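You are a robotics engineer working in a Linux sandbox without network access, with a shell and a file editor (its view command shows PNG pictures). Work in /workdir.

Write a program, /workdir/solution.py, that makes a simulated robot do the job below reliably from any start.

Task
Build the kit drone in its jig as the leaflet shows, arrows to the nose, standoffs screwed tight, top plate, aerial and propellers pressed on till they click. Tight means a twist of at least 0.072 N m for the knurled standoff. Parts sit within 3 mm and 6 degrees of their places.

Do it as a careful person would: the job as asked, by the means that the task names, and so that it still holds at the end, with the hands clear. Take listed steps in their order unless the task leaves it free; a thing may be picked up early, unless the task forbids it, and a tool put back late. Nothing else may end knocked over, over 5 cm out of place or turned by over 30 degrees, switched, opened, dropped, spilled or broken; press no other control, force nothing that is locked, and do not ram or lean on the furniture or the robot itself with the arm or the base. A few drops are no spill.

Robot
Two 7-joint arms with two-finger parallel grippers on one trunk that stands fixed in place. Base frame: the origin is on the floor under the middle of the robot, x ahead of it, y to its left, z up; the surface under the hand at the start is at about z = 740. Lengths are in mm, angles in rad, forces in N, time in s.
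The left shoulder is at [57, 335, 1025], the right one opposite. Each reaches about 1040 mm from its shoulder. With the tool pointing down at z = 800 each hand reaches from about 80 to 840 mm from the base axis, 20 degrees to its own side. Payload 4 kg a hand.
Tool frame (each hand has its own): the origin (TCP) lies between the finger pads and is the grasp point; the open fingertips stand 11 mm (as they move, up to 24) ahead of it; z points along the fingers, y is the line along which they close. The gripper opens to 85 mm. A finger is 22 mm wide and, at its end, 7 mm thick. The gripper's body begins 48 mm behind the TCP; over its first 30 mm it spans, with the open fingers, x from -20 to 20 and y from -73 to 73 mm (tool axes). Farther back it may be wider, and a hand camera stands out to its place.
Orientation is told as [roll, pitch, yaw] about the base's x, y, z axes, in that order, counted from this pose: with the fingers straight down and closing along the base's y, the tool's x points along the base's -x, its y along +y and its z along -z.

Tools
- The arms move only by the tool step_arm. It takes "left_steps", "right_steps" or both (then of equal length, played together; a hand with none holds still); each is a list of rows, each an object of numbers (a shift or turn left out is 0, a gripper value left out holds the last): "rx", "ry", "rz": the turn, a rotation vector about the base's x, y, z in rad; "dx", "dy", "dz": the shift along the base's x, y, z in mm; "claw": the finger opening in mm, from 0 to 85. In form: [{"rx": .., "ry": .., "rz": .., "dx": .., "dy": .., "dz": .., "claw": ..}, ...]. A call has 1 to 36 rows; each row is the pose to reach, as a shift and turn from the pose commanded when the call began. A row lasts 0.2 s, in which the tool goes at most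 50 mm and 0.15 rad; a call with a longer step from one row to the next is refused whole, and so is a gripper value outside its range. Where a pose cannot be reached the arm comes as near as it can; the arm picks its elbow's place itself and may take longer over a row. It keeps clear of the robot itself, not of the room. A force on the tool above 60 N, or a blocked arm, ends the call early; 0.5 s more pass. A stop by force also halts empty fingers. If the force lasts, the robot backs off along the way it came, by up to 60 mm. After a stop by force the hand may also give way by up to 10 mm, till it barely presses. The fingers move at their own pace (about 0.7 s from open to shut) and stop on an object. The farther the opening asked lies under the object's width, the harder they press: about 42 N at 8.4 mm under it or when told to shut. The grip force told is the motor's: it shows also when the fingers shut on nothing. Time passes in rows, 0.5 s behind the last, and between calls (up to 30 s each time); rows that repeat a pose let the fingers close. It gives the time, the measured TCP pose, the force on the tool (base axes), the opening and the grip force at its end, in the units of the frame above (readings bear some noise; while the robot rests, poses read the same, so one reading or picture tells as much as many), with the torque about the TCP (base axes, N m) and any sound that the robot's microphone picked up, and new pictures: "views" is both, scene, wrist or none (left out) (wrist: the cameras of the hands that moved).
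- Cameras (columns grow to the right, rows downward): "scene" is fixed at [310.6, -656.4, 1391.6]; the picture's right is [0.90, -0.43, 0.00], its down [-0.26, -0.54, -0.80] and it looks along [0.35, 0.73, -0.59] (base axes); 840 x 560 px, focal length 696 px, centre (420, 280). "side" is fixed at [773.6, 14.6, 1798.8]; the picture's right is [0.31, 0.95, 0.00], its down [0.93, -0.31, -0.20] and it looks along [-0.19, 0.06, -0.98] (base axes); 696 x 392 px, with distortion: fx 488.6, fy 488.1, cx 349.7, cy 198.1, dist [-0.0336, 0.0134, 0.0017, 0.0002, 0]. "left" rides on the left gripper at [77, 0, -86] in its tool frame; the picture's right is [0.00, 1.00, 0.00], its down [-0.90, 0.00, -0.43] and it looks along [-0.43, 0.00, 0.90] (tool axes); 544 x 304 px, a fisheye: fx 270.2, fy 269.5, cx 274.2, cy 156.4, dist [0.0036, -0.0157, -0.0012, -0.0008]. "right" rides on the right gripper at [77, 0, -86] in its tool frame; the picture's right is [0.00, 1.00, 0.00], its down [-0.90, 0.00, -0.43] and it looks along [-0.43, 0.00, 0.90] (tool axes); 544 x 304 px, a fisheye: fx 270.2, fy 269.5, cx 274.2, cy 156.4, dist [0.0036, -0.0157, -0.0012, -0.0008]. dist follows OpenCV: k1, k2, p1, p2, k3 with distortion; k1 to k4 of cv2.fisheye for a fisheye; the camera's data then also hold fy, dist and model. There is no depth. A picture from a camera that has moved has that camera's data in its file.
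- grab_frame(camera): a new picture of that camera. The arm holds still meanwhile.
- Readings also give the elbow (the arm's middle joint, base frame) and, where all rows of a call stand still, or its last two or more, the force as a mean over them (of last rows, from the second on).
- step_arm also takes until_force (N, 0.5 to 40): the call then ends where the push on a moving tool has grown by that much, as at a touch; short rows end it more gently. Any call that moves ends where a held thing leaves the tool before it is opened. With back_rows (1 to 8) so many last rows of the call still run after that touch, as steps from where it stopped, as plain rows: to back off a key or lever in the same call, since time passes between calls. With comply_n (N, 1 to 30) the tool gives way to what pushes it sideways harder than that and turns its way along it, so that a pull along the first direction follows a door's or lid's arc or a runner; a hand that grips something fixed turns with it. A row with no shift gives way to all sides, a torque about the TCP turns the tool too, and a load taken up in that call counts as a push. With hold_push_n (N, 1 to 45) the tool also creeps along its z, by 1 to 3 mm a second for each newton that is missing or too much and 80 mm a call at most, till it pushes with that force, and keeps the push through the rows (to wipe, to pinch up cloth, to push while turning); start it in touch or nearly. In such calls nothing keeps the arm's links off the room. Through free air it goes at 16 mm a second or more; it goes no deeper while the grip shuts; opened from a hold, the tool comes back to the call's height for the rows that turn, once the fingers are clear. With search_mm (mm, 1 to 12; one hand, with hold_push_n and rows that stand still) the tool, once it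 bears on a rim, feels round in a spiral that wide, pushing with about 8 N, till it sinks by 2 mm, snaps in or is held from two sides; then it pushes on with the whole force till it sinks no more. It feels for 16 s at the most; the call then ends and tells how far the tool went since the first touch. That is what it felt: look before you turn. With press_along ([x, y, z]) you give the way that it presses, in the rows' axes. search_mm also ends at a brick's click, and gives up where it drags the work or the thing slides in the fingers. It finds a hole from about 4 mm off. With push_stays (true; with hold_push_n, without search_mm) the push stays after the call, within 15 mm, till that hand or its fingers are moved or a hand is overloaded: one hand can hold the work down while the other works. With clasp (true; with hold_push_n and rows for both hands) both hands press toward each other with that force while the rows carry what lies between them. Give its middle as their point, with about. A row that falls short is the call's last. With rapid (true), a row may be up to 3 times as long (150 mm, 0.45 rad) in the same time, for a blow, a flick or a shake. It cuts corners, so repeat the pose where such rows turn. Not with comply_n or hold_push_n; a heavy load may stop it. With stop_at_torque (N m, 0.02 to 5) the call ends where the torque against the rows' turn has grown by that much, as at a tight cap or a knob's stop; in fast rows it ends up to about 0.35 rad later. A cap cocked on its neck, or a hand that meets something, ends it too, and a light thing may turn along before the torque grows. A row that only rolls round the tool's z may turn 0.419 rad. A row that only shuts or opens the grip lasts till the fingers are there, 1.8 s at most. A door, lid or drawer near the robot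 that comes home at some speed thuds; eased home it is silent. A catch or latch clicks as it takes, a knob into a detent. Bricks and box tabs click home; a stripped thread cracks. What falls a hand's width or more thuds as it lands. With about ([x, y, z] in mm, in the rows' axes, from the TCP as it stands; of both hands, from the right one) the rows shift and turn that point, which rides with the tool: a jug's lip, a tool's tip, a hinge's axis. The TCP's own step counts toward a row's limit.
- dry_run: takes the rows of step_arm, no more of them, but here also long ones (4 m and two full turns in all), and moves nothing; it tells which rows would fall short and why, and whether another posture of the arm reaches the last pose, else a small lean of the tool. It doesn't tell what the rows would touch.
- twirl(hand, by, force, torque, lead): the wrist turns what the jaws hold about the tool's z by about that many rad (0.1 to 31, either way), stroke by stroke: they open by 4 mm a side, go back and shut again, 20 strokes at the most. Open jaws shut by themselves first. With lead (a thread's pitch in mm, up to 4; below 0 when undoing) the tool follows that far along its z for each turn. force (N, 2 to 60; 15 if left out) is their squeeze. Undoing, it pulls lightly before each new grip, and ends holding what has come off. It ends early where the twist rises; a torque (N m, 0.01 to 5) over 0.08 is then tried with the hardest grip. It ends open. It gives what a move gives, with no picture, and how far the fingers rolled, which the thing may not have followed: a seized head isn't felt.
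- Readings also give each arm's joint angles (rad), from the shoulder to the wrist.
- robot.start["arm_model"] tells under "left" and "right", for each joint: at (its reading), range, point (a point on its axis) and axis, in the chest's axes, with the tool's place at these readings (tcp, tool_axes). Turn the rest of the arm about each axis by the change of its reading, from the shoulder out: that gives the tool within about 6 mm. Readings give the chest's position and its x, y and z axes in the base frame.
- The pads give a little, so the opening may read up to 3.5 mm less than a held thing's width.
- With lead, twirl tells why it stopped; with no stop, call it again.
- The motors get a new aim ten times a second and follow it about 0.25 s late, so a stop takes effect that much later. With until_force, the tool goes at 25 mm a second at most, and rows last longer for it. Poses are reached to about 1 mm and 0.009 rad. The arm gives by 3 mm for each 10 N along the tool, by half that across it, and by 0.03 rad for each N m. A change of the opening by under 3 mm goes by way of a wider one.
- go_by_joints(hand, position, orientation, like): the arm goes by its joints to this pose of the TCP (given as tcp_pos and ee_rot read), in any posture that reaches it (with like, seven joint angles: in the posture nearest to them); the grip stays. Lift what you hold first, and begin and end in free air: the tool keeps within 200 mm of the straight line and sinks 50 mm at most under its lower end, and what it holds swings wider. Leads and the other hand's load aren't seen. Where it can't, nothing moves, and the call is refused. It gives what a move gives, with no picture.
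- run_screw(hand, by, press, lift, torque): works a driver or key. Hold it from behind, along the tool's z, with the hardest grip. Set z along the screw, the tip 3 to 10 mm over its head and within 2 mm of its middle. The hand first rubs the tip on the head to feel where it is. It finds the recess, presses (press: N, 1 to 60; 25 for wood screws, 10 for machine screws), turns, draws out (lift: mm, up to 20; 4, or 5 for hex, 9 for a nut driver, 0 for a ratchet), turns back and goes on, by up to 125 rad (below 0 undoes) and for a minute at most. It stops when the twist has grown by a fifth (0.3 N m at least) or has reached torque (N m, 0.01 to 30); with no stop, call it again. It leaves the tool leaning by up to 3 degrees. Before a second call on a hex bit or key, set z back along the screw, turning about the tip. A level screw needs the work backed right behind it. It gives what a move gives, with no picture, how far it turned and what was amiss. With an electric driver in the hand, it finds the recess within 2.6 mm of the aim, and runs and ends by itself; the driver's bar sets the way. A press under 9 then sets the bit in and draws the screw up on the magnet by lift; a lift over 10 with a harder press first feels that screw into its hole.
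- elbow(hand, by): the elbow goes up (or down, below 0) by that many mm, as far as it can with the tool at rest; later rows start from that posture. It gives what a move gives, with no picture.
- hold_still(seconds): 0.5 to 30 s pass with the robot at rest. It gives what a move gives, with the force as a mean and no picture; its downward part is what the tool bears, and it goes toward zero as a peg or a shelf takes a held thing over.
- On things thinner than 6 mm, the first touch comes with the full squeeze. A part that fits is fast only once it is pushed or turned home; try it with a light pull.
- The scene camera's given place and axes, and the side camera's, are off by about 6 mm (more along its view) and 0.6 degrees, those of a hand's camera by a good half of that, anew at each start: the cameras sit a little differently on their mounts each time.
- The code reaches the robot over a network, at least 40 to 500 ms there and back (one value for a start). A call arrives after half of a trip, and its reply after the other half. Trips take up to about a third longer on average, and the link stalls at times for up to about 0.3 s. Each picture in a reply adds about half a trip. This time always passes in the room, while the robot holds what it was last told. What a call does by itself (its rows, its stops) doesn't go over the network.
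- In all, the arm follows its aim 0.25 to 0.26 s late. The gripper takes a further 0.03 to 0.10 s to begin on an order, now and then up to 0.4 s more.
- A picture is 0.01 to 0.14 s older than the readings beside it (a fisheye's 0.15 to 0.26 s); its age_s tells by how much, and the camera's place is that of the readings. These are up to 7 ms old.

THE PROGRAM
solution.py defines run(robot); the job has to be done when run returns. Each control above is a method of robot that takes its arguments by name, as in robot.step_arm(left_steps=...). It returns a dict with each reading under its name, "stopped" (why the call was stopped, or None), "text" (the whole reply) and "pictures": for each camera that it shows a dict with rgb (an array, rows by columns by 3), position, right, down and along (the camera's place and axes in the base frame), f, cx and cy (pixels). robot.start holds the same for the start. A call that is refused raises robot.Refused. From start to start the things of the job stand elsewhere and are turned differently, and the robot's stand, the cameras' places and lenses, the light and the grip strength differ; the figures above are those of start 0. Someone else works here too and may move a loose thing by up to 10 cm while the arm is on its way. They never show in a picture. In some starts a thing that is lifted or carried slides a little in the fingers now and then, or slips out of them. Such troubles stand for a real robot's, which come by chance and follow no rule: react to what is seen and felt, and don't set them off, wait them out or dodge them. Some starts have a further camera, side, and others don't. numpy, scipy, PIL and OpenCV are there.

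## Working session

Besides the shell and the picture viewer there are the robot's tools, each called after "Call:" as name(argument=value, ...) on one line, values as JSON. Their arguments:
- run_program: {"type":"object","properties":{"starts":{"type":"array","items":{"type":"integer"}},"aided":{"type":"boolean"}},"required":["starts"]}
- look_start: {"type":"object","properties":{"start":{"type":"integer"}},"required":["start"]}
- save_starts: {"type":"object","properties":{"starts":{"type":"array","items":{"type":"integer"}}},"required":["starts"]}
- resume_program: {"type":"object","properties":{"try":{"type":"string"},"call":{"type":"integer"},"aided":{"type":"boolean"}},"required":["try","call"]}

Start 0 reads:
t: 0.0
left_tcp_pos: [546.4, 307.6, 992.7]
left_ee_rot: [0.0, 0.0, 0.0]
left_contact_force: [-0.3, -0.3, 0.2]
left_torque: [-0.03, 0.01, 0.03]
left_opening: 85.3
left_gripper_force: 0.0
left_joint angles: [-0.503, 0.656, -0.988, 1.403, 0.546, 1.37, 2.648]
left_elbow: [278.0, 458.8, 1362.1]
right_tcp_pos: [524.8, -139.6, 990.9]
right_ee_rot: [0.002, 0.0, 0.001]
right_contact_force: [0.6, -0.5, 0.0]
right_torque: [0.03, 0.01, -0.03]
right_opening: 85.2
right_gripper_force: 0.1
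right_joint angles: [-0.017, 0.599, -0.703, 1.354, 0.384, 1.323, 2.45]
right_elbow: [294.0, -341.4, 1376.4]
chest position: [0.1, 0.1, 1024.7]
chest axes: [[1.0, 0.0004, 0.0], [-0.0004, 1.0, 0.0], [0.0, 0.0, 1.0]]
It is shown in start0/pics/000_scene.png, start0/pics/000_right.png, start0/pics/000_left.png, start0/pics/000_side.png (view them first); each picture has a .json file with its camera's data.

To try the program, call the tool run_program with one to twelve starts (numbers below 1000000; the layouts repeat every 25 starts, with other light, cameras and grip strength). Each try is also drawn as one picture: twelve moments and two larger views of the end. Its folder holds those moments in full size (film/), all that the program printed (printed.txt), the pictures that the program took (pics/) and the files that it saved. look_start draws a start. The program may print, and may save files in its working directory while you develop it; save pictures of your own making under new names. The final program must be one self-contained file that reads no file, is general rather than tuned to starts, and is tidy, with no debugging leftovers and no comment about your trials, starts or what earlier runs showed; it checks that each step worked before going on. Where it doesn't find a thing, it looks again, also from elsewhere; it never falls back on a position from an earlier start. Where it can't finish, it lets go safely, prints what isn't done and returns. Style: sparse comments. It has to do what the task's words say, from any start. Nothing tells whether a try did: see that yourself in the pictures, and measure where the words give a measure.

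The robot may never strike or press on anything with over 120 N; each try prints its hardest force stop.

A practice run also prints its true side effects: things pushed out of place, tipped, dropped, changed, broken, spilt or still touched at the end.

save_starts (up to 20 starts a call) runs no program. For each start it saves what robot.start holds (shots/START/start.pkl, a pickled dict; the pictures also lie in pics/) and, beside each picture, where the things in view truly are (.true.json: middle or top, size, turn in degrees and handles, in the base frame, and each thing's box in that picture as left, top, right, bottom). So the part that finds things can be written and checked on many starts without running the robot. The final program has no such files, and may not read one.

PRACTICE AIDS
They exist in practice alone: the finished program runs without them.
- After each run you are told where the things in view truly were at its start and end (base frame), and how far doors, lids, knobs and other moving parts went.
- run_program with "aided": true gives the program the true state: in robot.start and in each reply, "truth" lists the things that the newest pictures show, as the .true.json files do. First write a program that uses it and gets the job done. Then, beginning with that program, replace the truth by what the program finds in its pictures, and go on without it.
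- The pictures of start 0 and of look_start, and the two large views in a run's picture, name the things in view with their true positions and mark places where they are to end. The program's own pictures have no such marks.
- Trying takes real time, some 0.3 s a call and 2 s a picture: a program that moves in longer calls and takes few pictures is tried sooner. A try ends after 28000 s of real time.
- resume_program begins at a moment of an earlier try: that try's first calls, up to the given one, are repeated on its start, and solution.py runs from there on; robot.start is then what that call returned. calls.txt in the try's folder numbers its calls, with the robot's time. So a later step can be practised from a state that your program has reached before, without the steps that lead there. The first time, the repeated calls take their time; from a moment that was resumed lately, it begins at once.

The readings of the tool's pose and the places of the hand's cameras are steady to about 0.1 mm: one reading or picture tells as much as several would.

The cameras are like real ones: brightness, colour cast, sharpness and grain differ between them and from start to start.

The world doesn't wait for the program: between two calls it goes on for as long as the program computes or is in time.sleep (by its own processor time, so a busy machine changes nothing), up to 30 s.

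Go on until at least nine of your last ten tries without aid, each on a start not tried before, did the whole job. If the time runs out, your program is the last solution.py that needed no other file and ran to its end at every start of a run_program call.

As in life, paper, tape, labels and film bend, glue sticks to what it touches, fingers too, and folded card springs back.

```bash
cd /workdir; ls -laR . | head -50; cat start0/pics/*.json; nproc; free -g; python3 -V; pip list 2>/dev/null
```

```text
.:
total 16
drwxr-xr-x  4 agent agent 4096 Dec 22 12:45 .
drwxr-xr-x 22 root  root  4096 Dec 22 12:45 ..
drwxr-xr-x  2 agent agent 4096 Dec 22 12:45 pics
drwxr-xr-x  3 agent agent 4096 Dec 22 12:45 start0

./pics:
total 8
drwxr-xr-x 2 agent agent 4096 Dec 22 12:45 .
drwxr-xr-x 4 agent agent 4096 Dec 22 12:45 ..

./start0:
total 12
drwxr-xr-x 3 agent agent 4096 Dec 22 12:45 .
drwxr-xr-x 4 agent agent 4096 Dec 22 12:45 ..
drwxr-xr-x 2 agent agent 4096 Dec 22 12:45 pics

./start0/pics:
total 1544
drwxr-xr-x 2 agent agent   4096 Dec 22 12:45 .
drwxr-xr-x 3 agent agent   4096 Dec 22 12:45 ..
-rw-r--r-- 1 agent agent    272 Jan  1  1970 000_left.json
-rw-r--r-- 1 agent agent 238998 Jan  1  1970 000_left.png
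-rw-r--r-- 1 agent agent    272 Jan  1  1970 000_right.json
-rw-r--r-- 1 agent agent 241430 Jan  1  1970 000_right.png
-rw-r--r-- 1 agent agent    196 Jan  1  1970 000_scene.json
-rw-r--r-- 1 agent agent 668508 Jan  1  1970 000_scene.png
-rw-r--r-- 1 agent agent    270 Jan  1  1970 000_side.json
-rw-r--r-- 1 agent agent 399947 Jan  1  1970 000_side.png
{"position": [469.0, 307.3, 1078.7], "right": [-0.0015, 1.0, -0.001], "down": [0.9022, 0.0019, 0.4314], "along": [0.4314, -0.0002, -0.9022], "f": 270.2, "cx": 274.2, "cy": 156.4, "fy": 269.5, "dist": [0.0036, -0.0157, -0.0012, -0.0008], "model": "fisheye", "age_s": 0.187}{"position": [448.4, -140.7, 1076.9], "right": [-0.0027, 1.0, 0.0012], "down": [0.9023, 0.0018, 0.4312], "along": [0.4312, 0.0023, -0.9023], "f": 270.2, "cx": 274.2, "cy": 156.4, "fy": 269.5, "dist": [0.0036, -0.0157, -0.0012, -0.0008], "model": "fisheye", "age_s": 0.236}{"position": [310.6, -656.4, 1391.6], "right": [0.9024, -0.4309, 0.0], "down": [-0.2564, -0.5369, -0.8037], "along": [0.3464, 0.7253, -0.595], "f": 696.0, "cx": 420.0, "cy": 280.0, "age_s": 0.069}{"position": [773.6, 14.6, 1798.8], "right": [0.3122, 0.95, 0.0], "down": [0.9306, -0.3058, -0.2014], "along": [-0.1913, 0.0629, -0.9795], "f": 488.6, "cx": 349.7, "cy": 198.1, "fy": 488.1, "dist": [-0.0336, 0.0134, 0.0017, 0.0002, 0], "model": "radial", "age_s": 0.067}2
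               total        used        free      shared  buff/cache   available
Mem:               3           0           3           0           0           3
Swap:              0           0           0
Python 3.13.15
```

View /workdir/start0/pics/000_scene.png

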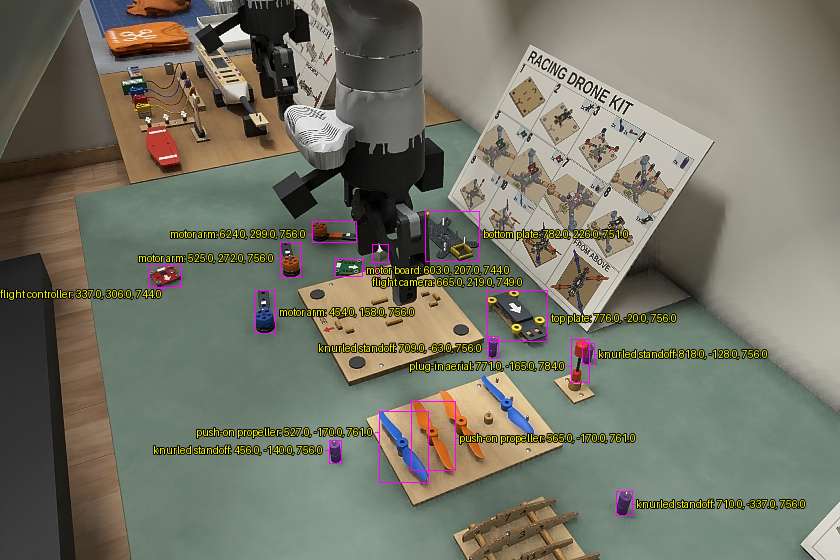

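View /workdir/start0/pics/000_right.png

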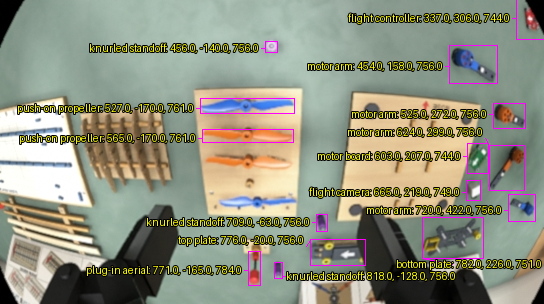

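View /workdir/start0/pics/000_left.png

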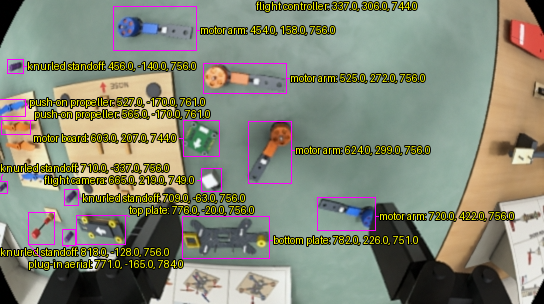

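View /workdir/start0/pics/000_side.png

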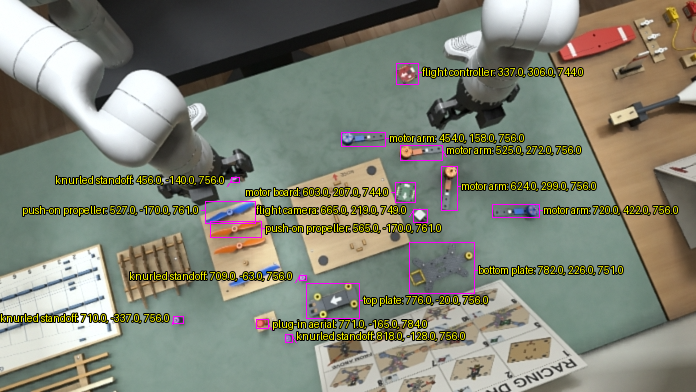

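Call:
save_starts(starts=[0,1,2,3,4,5,6,7,8,9,10,11,12,13,14,15,16,17,18,19])

```text
shots/0: start.pkl, pics/000_scene.true.json, pics/000_right.true.json, pics/000_left.true.json, pics/000_side.true.json
shots/1: start.pkl, pics/000_scene.true.json, pics/000_right.true.json, pics/000_left.true.json, pics/000_side.true.json
shots/2: start.pkl, pics/000_scene.true.json, pics/000_right.true.json, pics/000_left.true.json, pics/000_side.true.json
shots/3: start.pkl, pics/000_scene.true.json, pics/000_right.true.json, pics/000_left.true.json, pics/000_side.true.json
shots/4: start.pkl, pics/000_scene.true.json, pics/000_right.true.json, pics/000_left.true.json, pics/000_side.true.json
shots/5: start.pkl, pics/000_scene.true.json, pics/000_right.true.json, pics/000_left.true.json, pics/000_side.true.json
shots/6: start.pkl, pics/000_scene.true.json, pics/000_right.true.json, pics/000_left.true.json, pics/000_side.true.json
shots/7: start.pkl, pics/000_scene.true.json, pics/000_right.true.json, pics/000_left.true.json, pics/000_side.true.json
shots/8: start.pkl, pics/000_scene.true.json, pics/000_right.true.json, pics/000_left.true.json, pics/000_side.true.json
shots/9: start.pkl, pics/000_scene.true.json, pics/000_right.true.json, pics/000_left.true.json, pics/000_side.true.json
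shots/10: start.pkl, pics/000_scene.true.json, pics/000_right.true.json, pics/000_left.true.json, pics/000_side.true.json
shots/11: start.pkl, pics/000_scene.true.json, pics/000_right.true.json, pics/000_left.true.json, pics/000_side.true.json
shots/12: start.pkl, pics/000_scene.true.json, pics/000_right.true.json, pics/000_left.true.json, pics/000_side.true.json
shots/13: start.pkl, pics/000_scene.true.json, pics/000_right.true.json, pics/000_left.true.json, pics/000_side.true.json
shots/14: start.pkl, pics/000_scene.true.json, pics/000_right.true.json, pics/000_left.true.json, pics/000_side.true.json
shots/15: start.pkl, pics/000_scene.true.json, pics/000_right.true.json, pics/000_left.true.json, pics/000_side.true.json
shots/16: start.pkl, pics/000_scene.true.json, pics/000_right.true.json, pics/000_left.true.json, pics/000_side.true.json
shots/17: start.pkl, pics/000_scene.true.json, pics/000_right.true.json, pics/000_left.true.json, pics/000_side.true.json
shots/18: start.pkl, pics/000_scene.true.json, pics/000_right.true.json, pics/000_left.true.json, pics/000_side.true.json
shots/19: start.pkl, pics/000_scene.true.json, pics/000_right.true.json, pics/000_left.true.json, pics/000_side.true.json
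```

Call:
save_starts(starts=[20,21,22,23,24])

```text
shots/20: start.pkl, pics/000_scene.true.json, pics/000_right.true.json, pics/000_left.true.json, pics/000_side.true.json
shots/21: start.pkl, pics/000_scene.true.json, pics/000_right.true.json, pics/000_left.true.json, pics/000_side.true.json
shots/22: start.pkl, pics/000_scene.true.json, pics/000_right.true.json, pics/000_left.true.json, pics/000_side.true.json
shots/23: start.pkl, pics/000_scene.true.json, pics/000_right.true.json, pics/000_left.true.json, pics/000_side.true.json
shots/24: start.pkl, pics/000_scene.true.json, pics/000_right.true.json, pics/000_left.true.json, pics/000_side.true.json
```

```bash
cd /workdir; ls shots/0/pics; python3 -c "
import json
d=json.load(open('shots/0/pics/000_side.true.json'))
print(type(d))
for x in (d if isinstance(d,list) else d.items()): print(x)
import pickle
s=pickle.load(open('shots/0/start.pkl','rb'))
for k,v in s.items():
    if k!='pictures': print(k,v)
for k,v in s['pictures'].items(): print(k,{a:(b if a!='rgb' else b.shape) for a,b in v.items()})
"; python3 -c "
import numpy,scipy,cv2,PIL; print(numpy.__version__,scipy.__version__,cv2.__version__,PIL.__version__)"; python3 -c "import matplotlib"; python3 -c "import torch"; python3 -c "import sklearn"; which gcc cc g++
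```

```text
000_left.json
000_left.png
000_left.true.json
000_right.json
000_right.png
000_right.true.json
000_scene.json
000_scene.png
000_scene.true.json
000_side.json
000_side.png
000_side.true.json
<class 'dict'>
('time_s', 0.0)
('things', [{'name': 'bottom plate', 'centre': [782.0, 226.0, 751.0], 'size': [80.0, 146.0, 22.0], 'yaw': 4.0, 'tilt': 0, 'foot_top_z': [740.0, 762.0], 'box': [409, 242, 474, 293]}, {'name': 'motor arm', 'centre': [525.0, 272.0, 756.0], 'size': [96.0, 26.0, 33.0], 'yaw': -100.0, 'tilt': 0, 'foot_top_z': [740.0, 773.0], 'box': [400, 145, 442, 160]}, {'name': 'motor arm', 'centre': [454.0, 158.0, 756.0], 'size': [96.0, 26.0, 33.0], 'yaw': -103.0, 'tilt': 0, 'foot_top_z': [740.0, 773.0], 'box': [341, 132, 385, 146]}, {'name': 'motor arm', 'centre': [624.0, 299.0, 756.0], 'size': [96.0, 26.0, 33.0], 'yaw': 152.0, 'tilt': 0, 'foot_top_z': [740.0, 773.0], 'box': [441, 166, 457, 210]}, {'name': 'motor arm', 'centre': [720.0, 422.0, 756.0], 'size': [96.0, 26.0, 33.0], 'yaw': 74.0, 'tilt': 0, 'foot_top_z': [740.0, 773.0], 'box': [492, 204, 539, 217]}, {'name': 'motor board', 'centre': [603.0, 207.0, 744.0], 'size': [38.0, 38.0, 8.0], 'yaw': 59.0, 'tilt': 0, 'foot_top_z': [740.0, 748.0], 'box': [395, 182, 415, 202]}, {'name': 'flight controller', 'centre': [337.0, 306.0, 744.0], 'size': [38.0, 38.0, 8.0], 'yaw': 11.0, 'tilt': 0, 'foot_top_z': [740.0, 748.0], 'box': [396, 63, 418, 84]}, {'name': 'flight camera', 'centre': [665.0, 219.0, 749.0], 'size': [19.0, 27.0, 19.0], 'yaw': 116.0, 'tilt': 0, 'foot_top_z': [740.0, 759.0], 'box': [413, 209, 427, 222]}, {'name': 'knurled standoff', 'centre': [710.0, -337.0, 756.0], 'size': [12.0, 12.0, 32.0], 'yaw': -71.0, 'tilt': 0, 'foot_top_z': [740.0, 772.0], 'box': [173, 316, 183, 323]}, {'name': 'knurled standoff',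 'centre': [709.0, -63.0, 756.0], 'size': [12.0, 12.0, 32.0], 'yaw': -155.0, 'tilt': 0, 'foot_top_z': [740.0, 772.0], 'box': [299, 275, 306, 280]}, {'name': 'knurled standoff', 'centre': [456.0, -140.0, 756.0], 'size': [12.0, 12.0, 32.0], 'yaw': 129.0, 'tilt': 0, 'foot_top_z': [740.0, 772.0], 'box': [231, 177, 239, 182]}, {'name': 'knurled standoff', 'centre': [818.0, -128.0, 756.0], 'size': [12.0, 12.0, 32.0], 'yaw': -158.0, 'tilt': 0, 'foot_top_z': [740.0, 772.0], 'box': [285, 334, 292, 342]}, {'name': 'top plate', 'centre': [776.0, -20.0, 756.0], 'size': [52.0, 108.0, 9.0], 'yaw': 0.0, 'tilt': 0, 'foot_top_z': [752.0, 761.0], 'box': [306, 283, 359, 318]}, {'name': 'plug-in aerial', 'centre': [771.0, -165.0, 784.0], 'size': [16.0, 16.0, 72.0], 'yaw': -90.0, 'tilt': 0, 'foot_top_z': [748.0, 820.0], 'box': [256, 319, 268, 328]}, {'name': 'push-on propeller', 'centre': [565.0, -170.0, 761.0], 'size': [114.0, 17.0, 10.0], 'yaw': -90.0, 'tilt': 0, 'foot_top_z': [756.0, 766.0], 'box': [210, 221, 261, 237]}, {'name': 'push-on propeller', 'centre': [527.0, -170.0, 761.0], 'size': [114.0, 17.0, 10.0], 'yaw': -90.0, 'tilt': 0, 'foot_top_z': [756.0, 766.0], 'box': [205, 201, 255, 223]}])
stopped None
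text t: 0.0
left_tcp_pos: [546.4, 307.6, 992.7]
left_ee_rot: [0.0, 0.0, 0.0]
left_contact_force: [-0.3, -0.3, 0.2]
left_torque: [-0.03, 0.01, 0.03]
left_opening: 85.3
left_gripper_force: 0.0
left_joint angles: [-0.503, 0.656, -0.988, 1.403, 0.546, 1.37, 2.648]
left_elbow: [278.0, 458.8, 1362.1]
right_tcp_pos: [524.8, -139.6, 990.9]
right_ee_rot: [0.002, 0.0, 0.001]
right_contact_force: [0.6, -0.5, 0.0]
right_torque: [0.03, 0.01, -0.03]
right_opening: 85.2
right_gripper_force: 0.1
right_joint angles: [-0.017, 0.599, -0.703, 1.354, 0.384, 1.323, 2.45]
right_elbow: [294.0, -341.4, 1376.4]
chest position: [0.1, 0.1, 1024.7]
chest axes: [[1.0, 0.0004, 0.0], [-0.0004, 1.0, 0.0], [0.0, 0.0, 1.0]]
t 0.0
left_tcp_pos [546.4, 307.6, 992.7]
left_ee_rot [0.0, 0.0, 0.0]
left_contact_force [-0.3, -0.3, 0.2]
left_torque [-0.03, 0.01, 0.03]
left_opening 85.3
left_gripper_force 0.0
left_joint angles [-0.503, 0.656, -0.988, 1.403, 0.546, 1.37, 2.648]
left_elbow [278.0, 458.8, 1362.1]
right_tcp_pos [524.8, -139.6, 990.9]
right_ee_rot [0.002, 0.0, 0.001]
right_contact_force [0.6, -0.5, 0.0]
right_torque [0.03, 0.01, -0.03]
right_opening 85.2
right_gripper_force 0.1
right_joint angles [-0.017, 0.599, -0.703, 1.354, 0.384, 1.323, 2.45]
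right_elbow [294.0, -341.4, 1376.4]
chest position [0.1, 0.1, 1024.7]
chest axes [[1.0, 0.0004, 0.0], [-0.0004, 1.0, 0.0], [0.0, 0.0, 1.0]]
arm_model {'left': {'at': [-0.50265, 0.65659, -0.98751, 1.40255, 0.54664, 1.37061, 2.64714], 'range': [[-3.05433, 3.05433], [-2.19911, 2.19911], [-3.05433, 3.05433], [0.03491, 2.53073], [-3.05433, 3.05433], [-2.04204, 2.04204], [-3.05433, 3.05433]], 'point': [[60.0, 330.0, -128.4], [57.4, 334.7, 0.0], [166.9, 402.2, 166.6], [277.4, 458.9, 336.5], [455.2, 356.9, 298.3], [546.6, 307.5, 277.3], [546.5, 307.4, 109.8]], 'axis': [[0.0, 0.0, -1.0], [-0.4817, 0.8763, 0.0], [0.5349, 0.294, 0.7921], [0.3141, 0.8011, -0.5095], [0.8628, -0.4648, -0.1988], [0.4742, 0.8804, 0.0], [0.0, 0.0, -1.0]], 'slides': [False, False, False, False, False, False, False], 'tcp': [546.5, 307.4, -32.2], 'tool_axes': [[-1.0, -0.0003, 0.0], [-0.0003, 1.0, 0.0], [0.0, 0.0, -1.0]]}, 'right': {'at': [-0.01658, 0.59952, -0.70407, 1.35472, 0.38415, 1.32348, 2.45027], 'range': [[-3.05433, 3.05433], [-2.19911, 2.19911], [-3.05433, 3.05433], [0.03491, 2.53073], [-3.05433, 3.05433], [-2.04204, 2.04204], [-3.05433, 3.05433]], 'point': [[60.0, -330.0, -128.4], [59.9, -335.4, 0.0], [178.5, -343.7, 173.7], [293.9, -340.8, 349.7], [446.0, -206.7, 301.4], [524.9, -140.8, 275.6], [524.8, -140.3, 108.2]], 'axis': [[0.0, 0.0, 1.0], [0.0167, 0.9999, 0.0], [-0.5642, 0.0094, -0.8256], [-0.5217, 0.771, 0.3653], [-0.746, -0.62, 0.2431], [-0.6388, 0.7694, 0.0019], [-0.0001, -0.0025, 1.0]], 'slides': [False, False, False, False, False, False, False], 'tcp': [524.8, -139.9, -33.9], 'tool_axes': [[-1.0, -0.0015, -0.0001], [-0.0015, 1.0, 0.0025], [0.0001, 0.0025, -1.0]]}}
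scene {'position': array([ 310.6, -656.4, 1391.6]), 'right': array([ 0.9024, -0.4309,  0.    ]), 'down': array([-0.2564, -0.5369, -0.8037]), 'along': array([ 0.3464,  0.7253, -0.595 ]), 'f': 696.0, 'cx': 420.0, 'cy': 280.0, 'age_s': 0.069, 'rgb': (560, 840, 3)}
right {'position': array([ 448.4, -140.7, 1076.9]), 'right': array([-0.0027,  1.    ,  0.0012]), 'down': array([0.9023, 0.0018, 0.4312]), 'along': array([ 0.4312,  0.0023, -0.9023]), 'f': 270.2, 'cx': 274.2, 'cy': 156.4, 'fy': 269.5, 'dist': array([ 0.0036, -0.0157, -0.0012, -0.0008]), 'model': 'fisheye', 'age_s': 0.236, 'rgb': (304, 544, 3)}
left {'position': array([ 469. ,  307.3, 1078.7]), 'right': array([-0.0015,  1.    , -0.001 ]), 'down': array([0.9022, 0.0019, 0.4314]), 'along': array([ 4.314e-01, -2.000e-04, -9.022e-01]), 'f': 270.2, 'cx': 274.2, 'cy': 156.4, 'fy': 269.5, 'dist': array([ 0.0036, -0.0157, -0.0012, -0.0008]), 'model': 'fisheye', 'age_s': 0.187, 'rgb': (304, 544, 3)}
side {'position': array([ 773.6,   14.6, 1798.8]), 'right': array([0.3122, 0.95  , 0.    ]), 'down': array([ 0.9306, -0.3058, -0.2014]), 'along': array([-0.1913,  0.0629, -0.9795]), 'f': 488.6, 'cx': 349.7, 'cy': 198.1, 'fy': 488.1, 'dist': array([-0.0336,  0.0134,  0.0017,  0.0002,  0.    ]), 'model': 'radial', 'age_s': 0.067, 'rgb': (392, 696, 3)}
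2.3.5 1.16.1 4.12.0 12.3.0Traceback (most recent call last):
  File "<string>", line 1, in <module>
    import matplotlib
ModuleNotFoundError: No module named 'matplotlib'
Traceback (most recent call last):
  File "<string>", line 1, in <module>
    import torch
ModuleNotFoundError: No module named 'torch'
Traceback (most recent call last):
  File "<string>", line 1, in <module>
    import sklearn
ModuleNotFoundError: No module named 'sklearn'
which: no gcc in (/usr/local/sbin:/usr/local/bin:/usr/sbin:/usr/bin:/sbin:/bin)
which: no cc in (/usr/local/sbin:/usr/local/bin:/usr/sbin:/usr/bin:/sbin:/bin)
which: no g++ in (/usr/local/sbin:/usr/local/bin:/usr/sbin:/usr/bin:/sbin:/bin)
```

```bash
cd /workdir; mkdir -p tmp; cat > tmp/mont.py <<'E'
import sys,cv2,numpy as np
def mont(ims,cols,out,scale=1.0,labels=None):
    ims=[cv2.resize(i,None,fx=scale,fy=scale,interpolation=cv2.INTER_AREA if scale<1 else cv2.INTER_CUBIC) if scale!=1 else i.copy() for i in ims]
    h=max(i.shape[0] for i in ims);w=max(i.shape[1] for i in ims)
    rows=(len(ims)+cols-1)//cols
    M=np.zeros((rows*h,cols*w,3),np.uint8)
    for k,i in enumerate(ims):
        if i.ndim==2: i=cv2.cvtColor(i,cv2.COLOR_GRAY2BGR)
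        i=np.ascontiguousarray(i)
        if labels: cv2.putText(i,str(labels[k]),(3,14),0,0.5,(0,255,255),1)
        M[k//cols*h:k//cols*h+i.shape[0],k%cols*w:k%cols*w+i.shape[1]]=i
    cv2.imwrite(out,M)
if __name__=='__main__':
    out=sys.argv[1];cols=int(sys.argv[2]);sc=float(sys.argv[3])
    mont([cv2.imread(f) for f in sys.argv[4:]],cols,out,sc,[f.split('/')[-1][:-4] if 'shots' not in f else f.split('/')[1] for f in sys.argv[4:]])
E
python3 tmp/mont.py tmp/a.png 3 0.9 shots/{1,2,3,4,5,6,7,8,9}/pics/000_side.png
python3 -c "
import cv2
i=cv2.imread('shots/0/pics/000_scene.png')
cv2.imwrite('tmp/b.png',cv2.resize(i[30:340,430:730],None,fx=4,fy=4,interpolation=cv2.INTER_CUBIC))"
```

```text
(no output)
```

View /workdir/tmp/a.png

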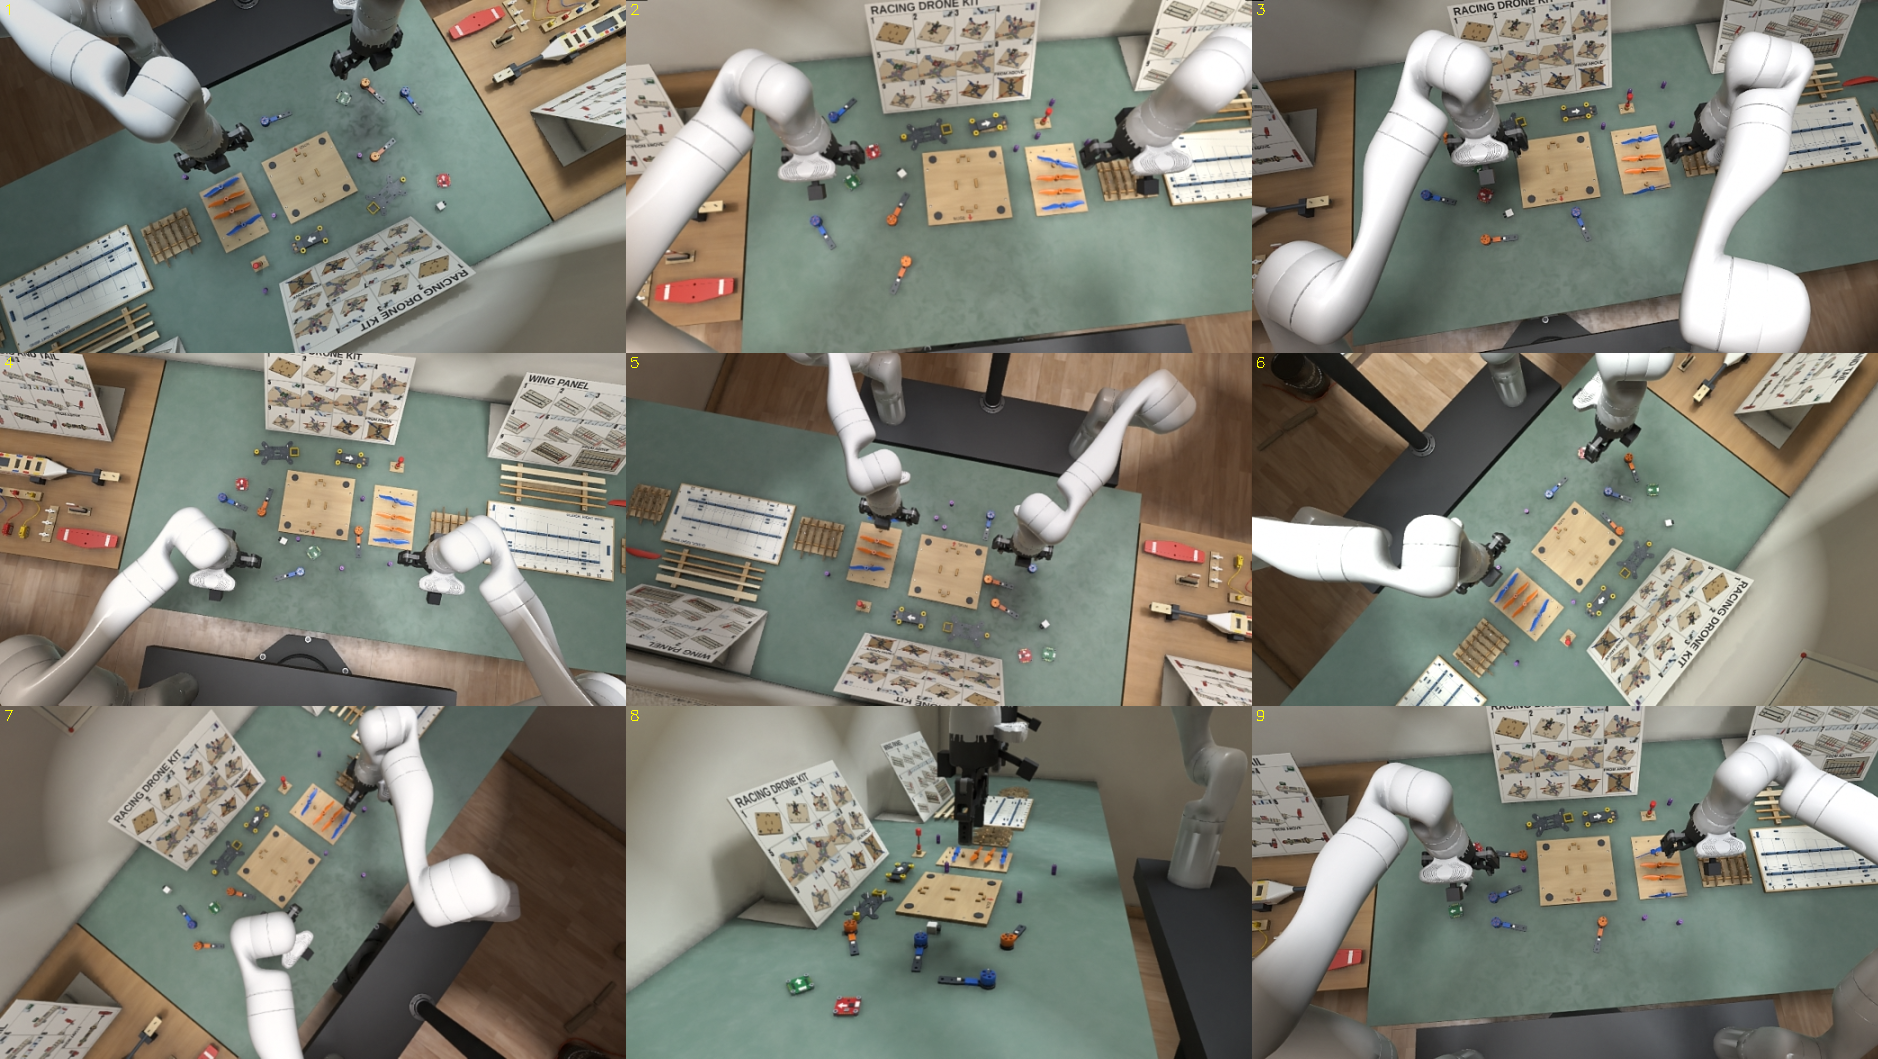

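View /workdir/tmp/b.png

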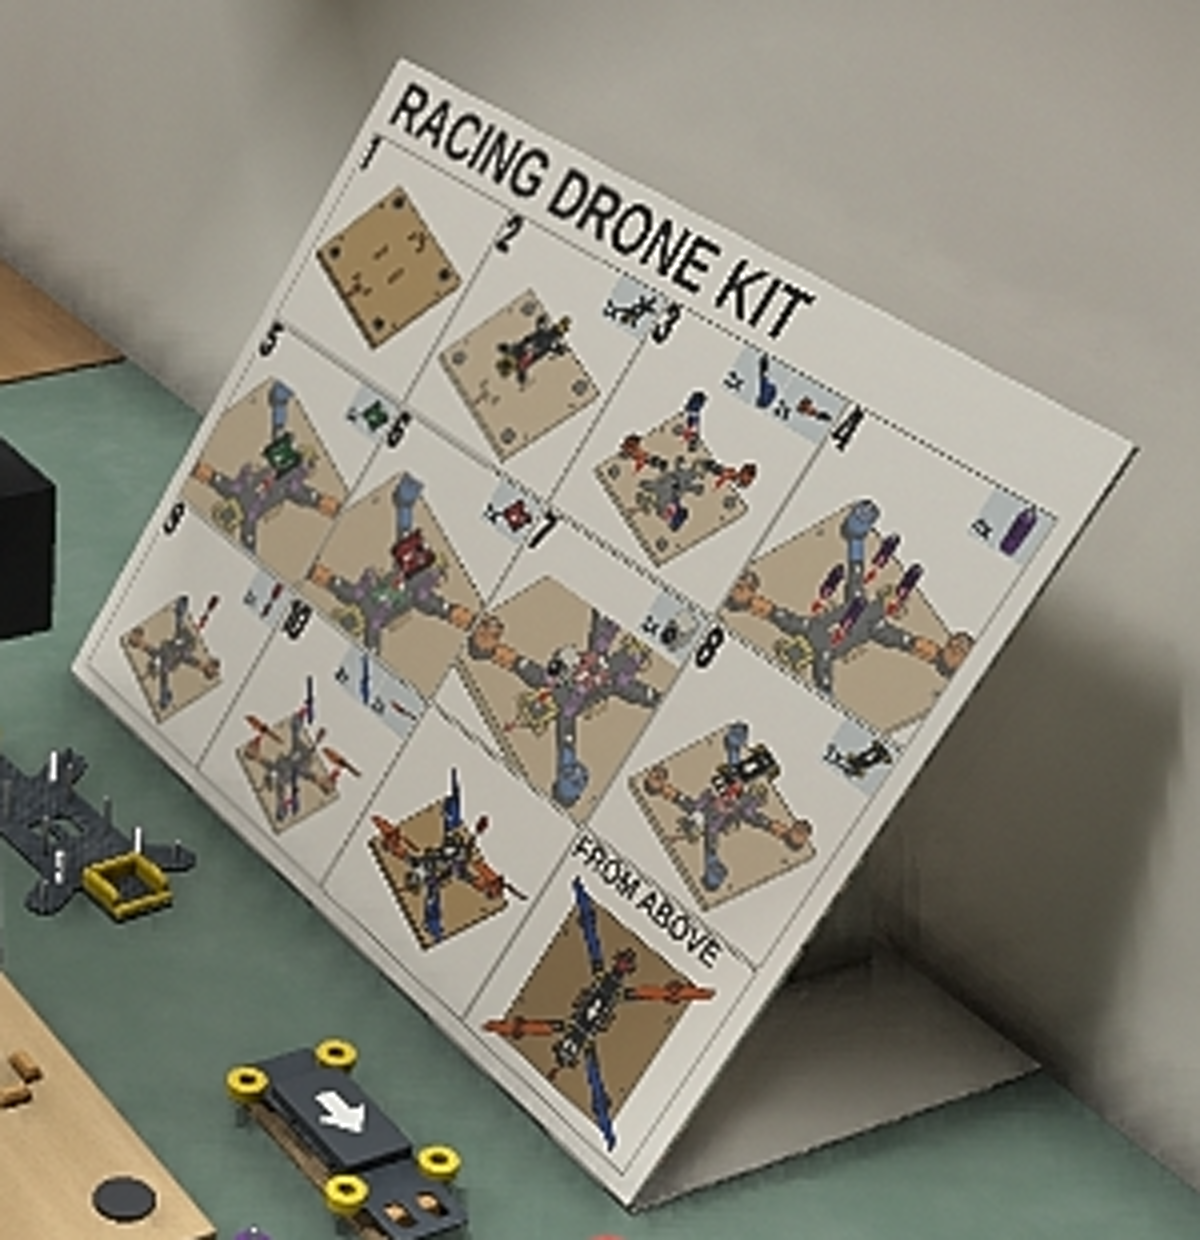

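```bash
cd /workdir; cat > tmp/tr.py <<'E'
import json,glob,pickle,numpy as np
def truth(s):
    T={}
    for f in glob.glob(f'shots/{s}/pics/*.true.json'):
        d=json.load(open(f))
        for k in d:
            if k not in('time_s','things'): print(k,d[k])
        for t in d['things']:
            T[(t['name'],tuple(t.get('centre',t.get('top'))))]=t
    return T
if __name__=='__main__':
    from collections import defaultdict
    A=defaultdict(list)
    for s in range(25):
        T=truth(s)
        st=pickle.load(open(f'shots/{s}/start.pkl','rb'))
        print(s,len(T),st['left_tcp_pos'],st['right_tcp_pos'],st['chest position'],st['pictures']['scene']['position'],st['pictures']['left']['f'],st['pictures']['left']['rgb'].shape,list(st['pictures']))
        for (n,c),t in T.items(): A[n].append((s,*c,t['yaw']))
    for n,v in A.items():
        v=np.array(v);print(n,len(v),v.min(0)[1:],v.max(0)[1:])
        if n in('bottom plate','top plate','plug-in aerial'): print([tuple(int(a) for a in (x[1],x[2],x[4])) for x in v])
E
python3 tmp/tr.py; python3 tmp/mont.py tmp/a.png 3 0.75 shots/{1,2,3,4,5,6,7,8,9}/pics/000_scene.png
```

```text
0 16 [546.4, 307.6, 992.7] [524.8, -139.6, 990.9] [0.1, 0.1, 1024.7] [ 310.6 -656.4 1391.6] 270.2 (304, 544, 3) ['scene', 'right', 'left', 'side']
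1 16 [446.8, 108.8, 1074.2] [488.4, -238.6, 1060.4] [0.1, -0.2, 1024.8] [ 295.6  654.6 1454.1] 270.2 (304, 544, 3) ['scene', 'right', 'left', 'side']
2 16 [545.8, 308.7, 996.2] [490.7, -233.7, 1037.3] [0.0, 0.1, 1024.8] [ 866.6 -574.  1470.9] 270.2 (304, 544, 3) ['scene', 'right', 'left', 'side']
3 16 [543.5, 0.8, 1069.3] [481.0, -402.4, 1069.1] [0.0, -0.0, 1024.7] [ 915.1  723.4 1833.8] 270.2 (304, 544, 3) ['scene', 'right', 'left', 'side']
4 16 [419.5, 188.1, 1073.0] [476.4, -262.3, 1060.3] [-0.0, -0.1, 1024.9] [ 292.8  629.5 1472.1] 270.2 (304, 544, 3) ['scene', 'right', 'left', 'side']
5 16 [523.8, 144.6, 1008.3] [507.7, -193.7, 1038.3] [-0.1, 0.2, 1024.8] [ 233.7 -703.9 1550.9] 270.2 (304, 544, 3) ['scene', 'right', 'left', 'side']
6 16 [472.4, 267.9, 1082.7] [445.4, -114.4, 1064.8] [0.1, 0.0, 1025.0] [ 144.8 -671.  1356.7] 270.2 (304, 544, 3) ['scene', 'right', 'left', 'side']
7 16 [456.1, 60.5, 990.1] [512.3, -362.0, 982.0] [-0.1, -0.0, 1024.8] [ 907.6  602.3 1925.4] 270.2 (304, 544, 3) ['scene', 'right', 'left', 'side']
8 16 [528.4, 127.3, 983.1] [555.6, -329.8, 1005.1] [0.1, -0.1, 1024.6] [ 912.7 -457.9 1641.3] 270.2 (304, 544, 3) ['scene', 'right', 'left', 'side']
9 16 [474.7, 264.6, 1011.6] [494.4, -225.4, 989.0] [-0.1, 0.1, 1024.8] [ 208.8 1104.9 1551.3] 270.2 (304, 544, 3) ['scene', 'right', 'left', 'side']
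10 16 [450.3, 93.2, 1046.7] [440.2, -318.5, 1085.6] [-0.1, -0.0, 1024.9] [ 853.7  362.7 1629.9] 270.2 (304, 544, 3) ['scene', 'right', 'left', 'side']
11 16 [475.7, 262.8, 1011.4] [512.8, -180.8, 992.6] [0.1, -0.1, 1024.7] [  877.6 -1170.2  1864.9] 270.2 (304, 544, 3) ['scene', 'right', 'left', 'side']
12 16 [510.5, 185.7, 1028.8] [545.2, -309.9, 979.4] [-0.2, 0.1, 1024.6] [ 823.1  599.2 1568.1] 270.2 (304, 544, 3) ['scene', 'right', 'left', 'side']
13 16 [533.4, 103.3, 1020.2] [446.4, -309.8, 1039.8] [0.0, 0.1, 1024.8] [ 241.8  752.  1471.6] 270.2 (304, 544, 3) ['scene', 'right', 'left', 'side']
14 16 [495.2, 223.6, 1014.1] [498.5, -217.5, 1049.2] [0.2, 0.1, 1024.7] [ 836.   684.5 1519.9] 270.2 (304, 544, 3) ['scene', 'right', 'left', 'side']
15 16 [541.4, 47.5, 1085.3] [469.8, -415.3, 1081.9] [-0.1, -0.0, 1024.8] [ 260.7  622.1 1462.9] 270.2 (304, 544, 3) ['scene', 'right', 'left', 'side']
16 16 [524.7, 140.8, 994.7] [469.6, -341.6, 1019.5] [-0.1, 0.1, 1025.1] [  152.8 -1063.   1594.5] 270.2 (304, 544, 3) ['scene', 'right', 'left', 'side']
17 16 [532.3, 109.9, 1016.2] [444.0, -313.1, 1063.2] [0.1, -0.0, 1024.9] [ 413.1 -796.8 1535.2] 270.2 (304, 544, 3) ['scene', 'right', 'left', 'side']
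18 16 [519.2, 159.9, 979.1] [546.5, -307.7, 993.7] [0.0, 0.1, 1024.9] [ 877.3 -689.6 1336.8] 270.2 (304, 544, 3) ['scene', 'right', 'left', 'side']
19 16 [461.0, 287.5, 1051.0] [516.9, -167.6, 987.1] [0.1, 0.0, 1024.9] [ 719.1  645.3 1592.1] 270.2 (304, 544, 3) ['scene', 'right', 'left', 'side']
20 16 [505.6, 199.0, 1004.2] [546.3, -307.9, 984.7] [-0.0, -0.0, 1024.7] [ 891.9 -413.2 1573.4] 270.2 (304, 544, 3) ['scene', 'right', 'left', 'side']
21 16 [510.6, 185.8, 1024.2] [481.6, -251.8, 1028.6] [-0.1, -0.0, 1024.9] [ 637.8 -653.1 1516.5] 270.2 (304, 544, 3) ['scene', 'right', 'left', 'side']
22 16 [475.6, 263.3, 1086.1] [425.4, -174.6, 1070.1] [-0.0, -0.1, 1025.0] [ 186.3  982.8 1790.3] 270.2 (304, 544, 3) ['scene', 'right', 'left', 'side']
23 16 [419.1, 189.7, 1069.0] [428.2, -167.6, 1062.8] [0.1, -0.1, 1024.8] [ 351.3  786.3 1422.9] 270.2 (304, 544, 3) ['scene', 'right', 'left', 'side']
24 16 [483.1, 248.6, 1028.6] [520.1, -156.9, 1012.6] [-0.0, -0.1, 1024.7] [ 403.4  862.6 1336.4] 270.2 (304, 544, 3) ['scene', 'right', 'left', 'side']
bottom plate 25 [ 708.  -65.  751. -174.] [815. 264. 751. 102.]
[(782, 226, 4), (708, 100, 17), (719, 114, 7), (762, 11, 11), (815, 175, 9), (731, 61, 0), (731, 161, 0), (772, 9, 1), (781, 11, 0), (723, 87, 8), (784, -59, 1), (730, 117, 4), (717, 122, 9), (730, 38, 0), (725, 137, -3), (727, -65, 6), (787, 63, 6), (758, -20, -174), (772, 149, 7), (731, 161, 0), (764, 129, 15), (723, 88, -1), (715, 264, 102), (731, 161, 0), (772, 129, -2)]
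motor arm 100 [ 298. -260.  756. -178.] [816. 452. 756. 178.]
motor board 25 [ 391. -119.  744. -180.] [838. 372. 744. 176.]
flight controller 25 [ 337.  -46.  744. -160.] [828. 378. 744. 176.]
flight camera 25 [ 501.   19.  749. -174.] [899. 421. 749. 174.]
knurled standoff 100 [ 309. -507.  756. -180.] [880. 170. 762. 176.]
top plate 25 [ 719. -224.  756.   -6.] [823. -11. 756.   9.]
[(776, -20, 0), (725, -162, -3), (728, -62, 9), (776, -220, 0), (823, -68, -2), (726, -120, 0), (726, -20, 0), (773, -167, 5), (771, -171, 2), (723, -67, 6), (781, -224, -6), (719, -75, 4), (726, -70, 0), (726, -120, 0), (733, -62, 3), (726, -220, 0), (776, -170, 0), (777, -223, -5), (782, -115, 2), (724, -11, 2), (781, -70, 5), (726, -120, 0), (776, -20, 0), (728, -13, 1), (776, -20, 0)]
plug-in aerial 25 [ 721. -365.  784.  -90.] [ 821. -165.  784.  -90.]
[(771, -165, -90), (721, -315, -90), (721, -215, -90), (771, -365, -90), (821, -215, -90), (721, -265, -90), (721, -165, -90), (771, -315, -90), (771, -315, -90), (721, -215, -90), (771, -365, -90), (721, -215, -90), (721, -215, -90), (721, -265, -90), (721, -215, -90), (721, -365, -90), (771, -315, -90), (771, -365, -90), (771, -265, -90), (721, -165, -90), (771, -215, -90), (721, -265, -90), (771, -165, -90), (721, -165, -90), (771, -165, -90)]
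push-on propeller 50 [ 435. -382.  745.  -91.] [ 615. -170.  761.  -67.]
```

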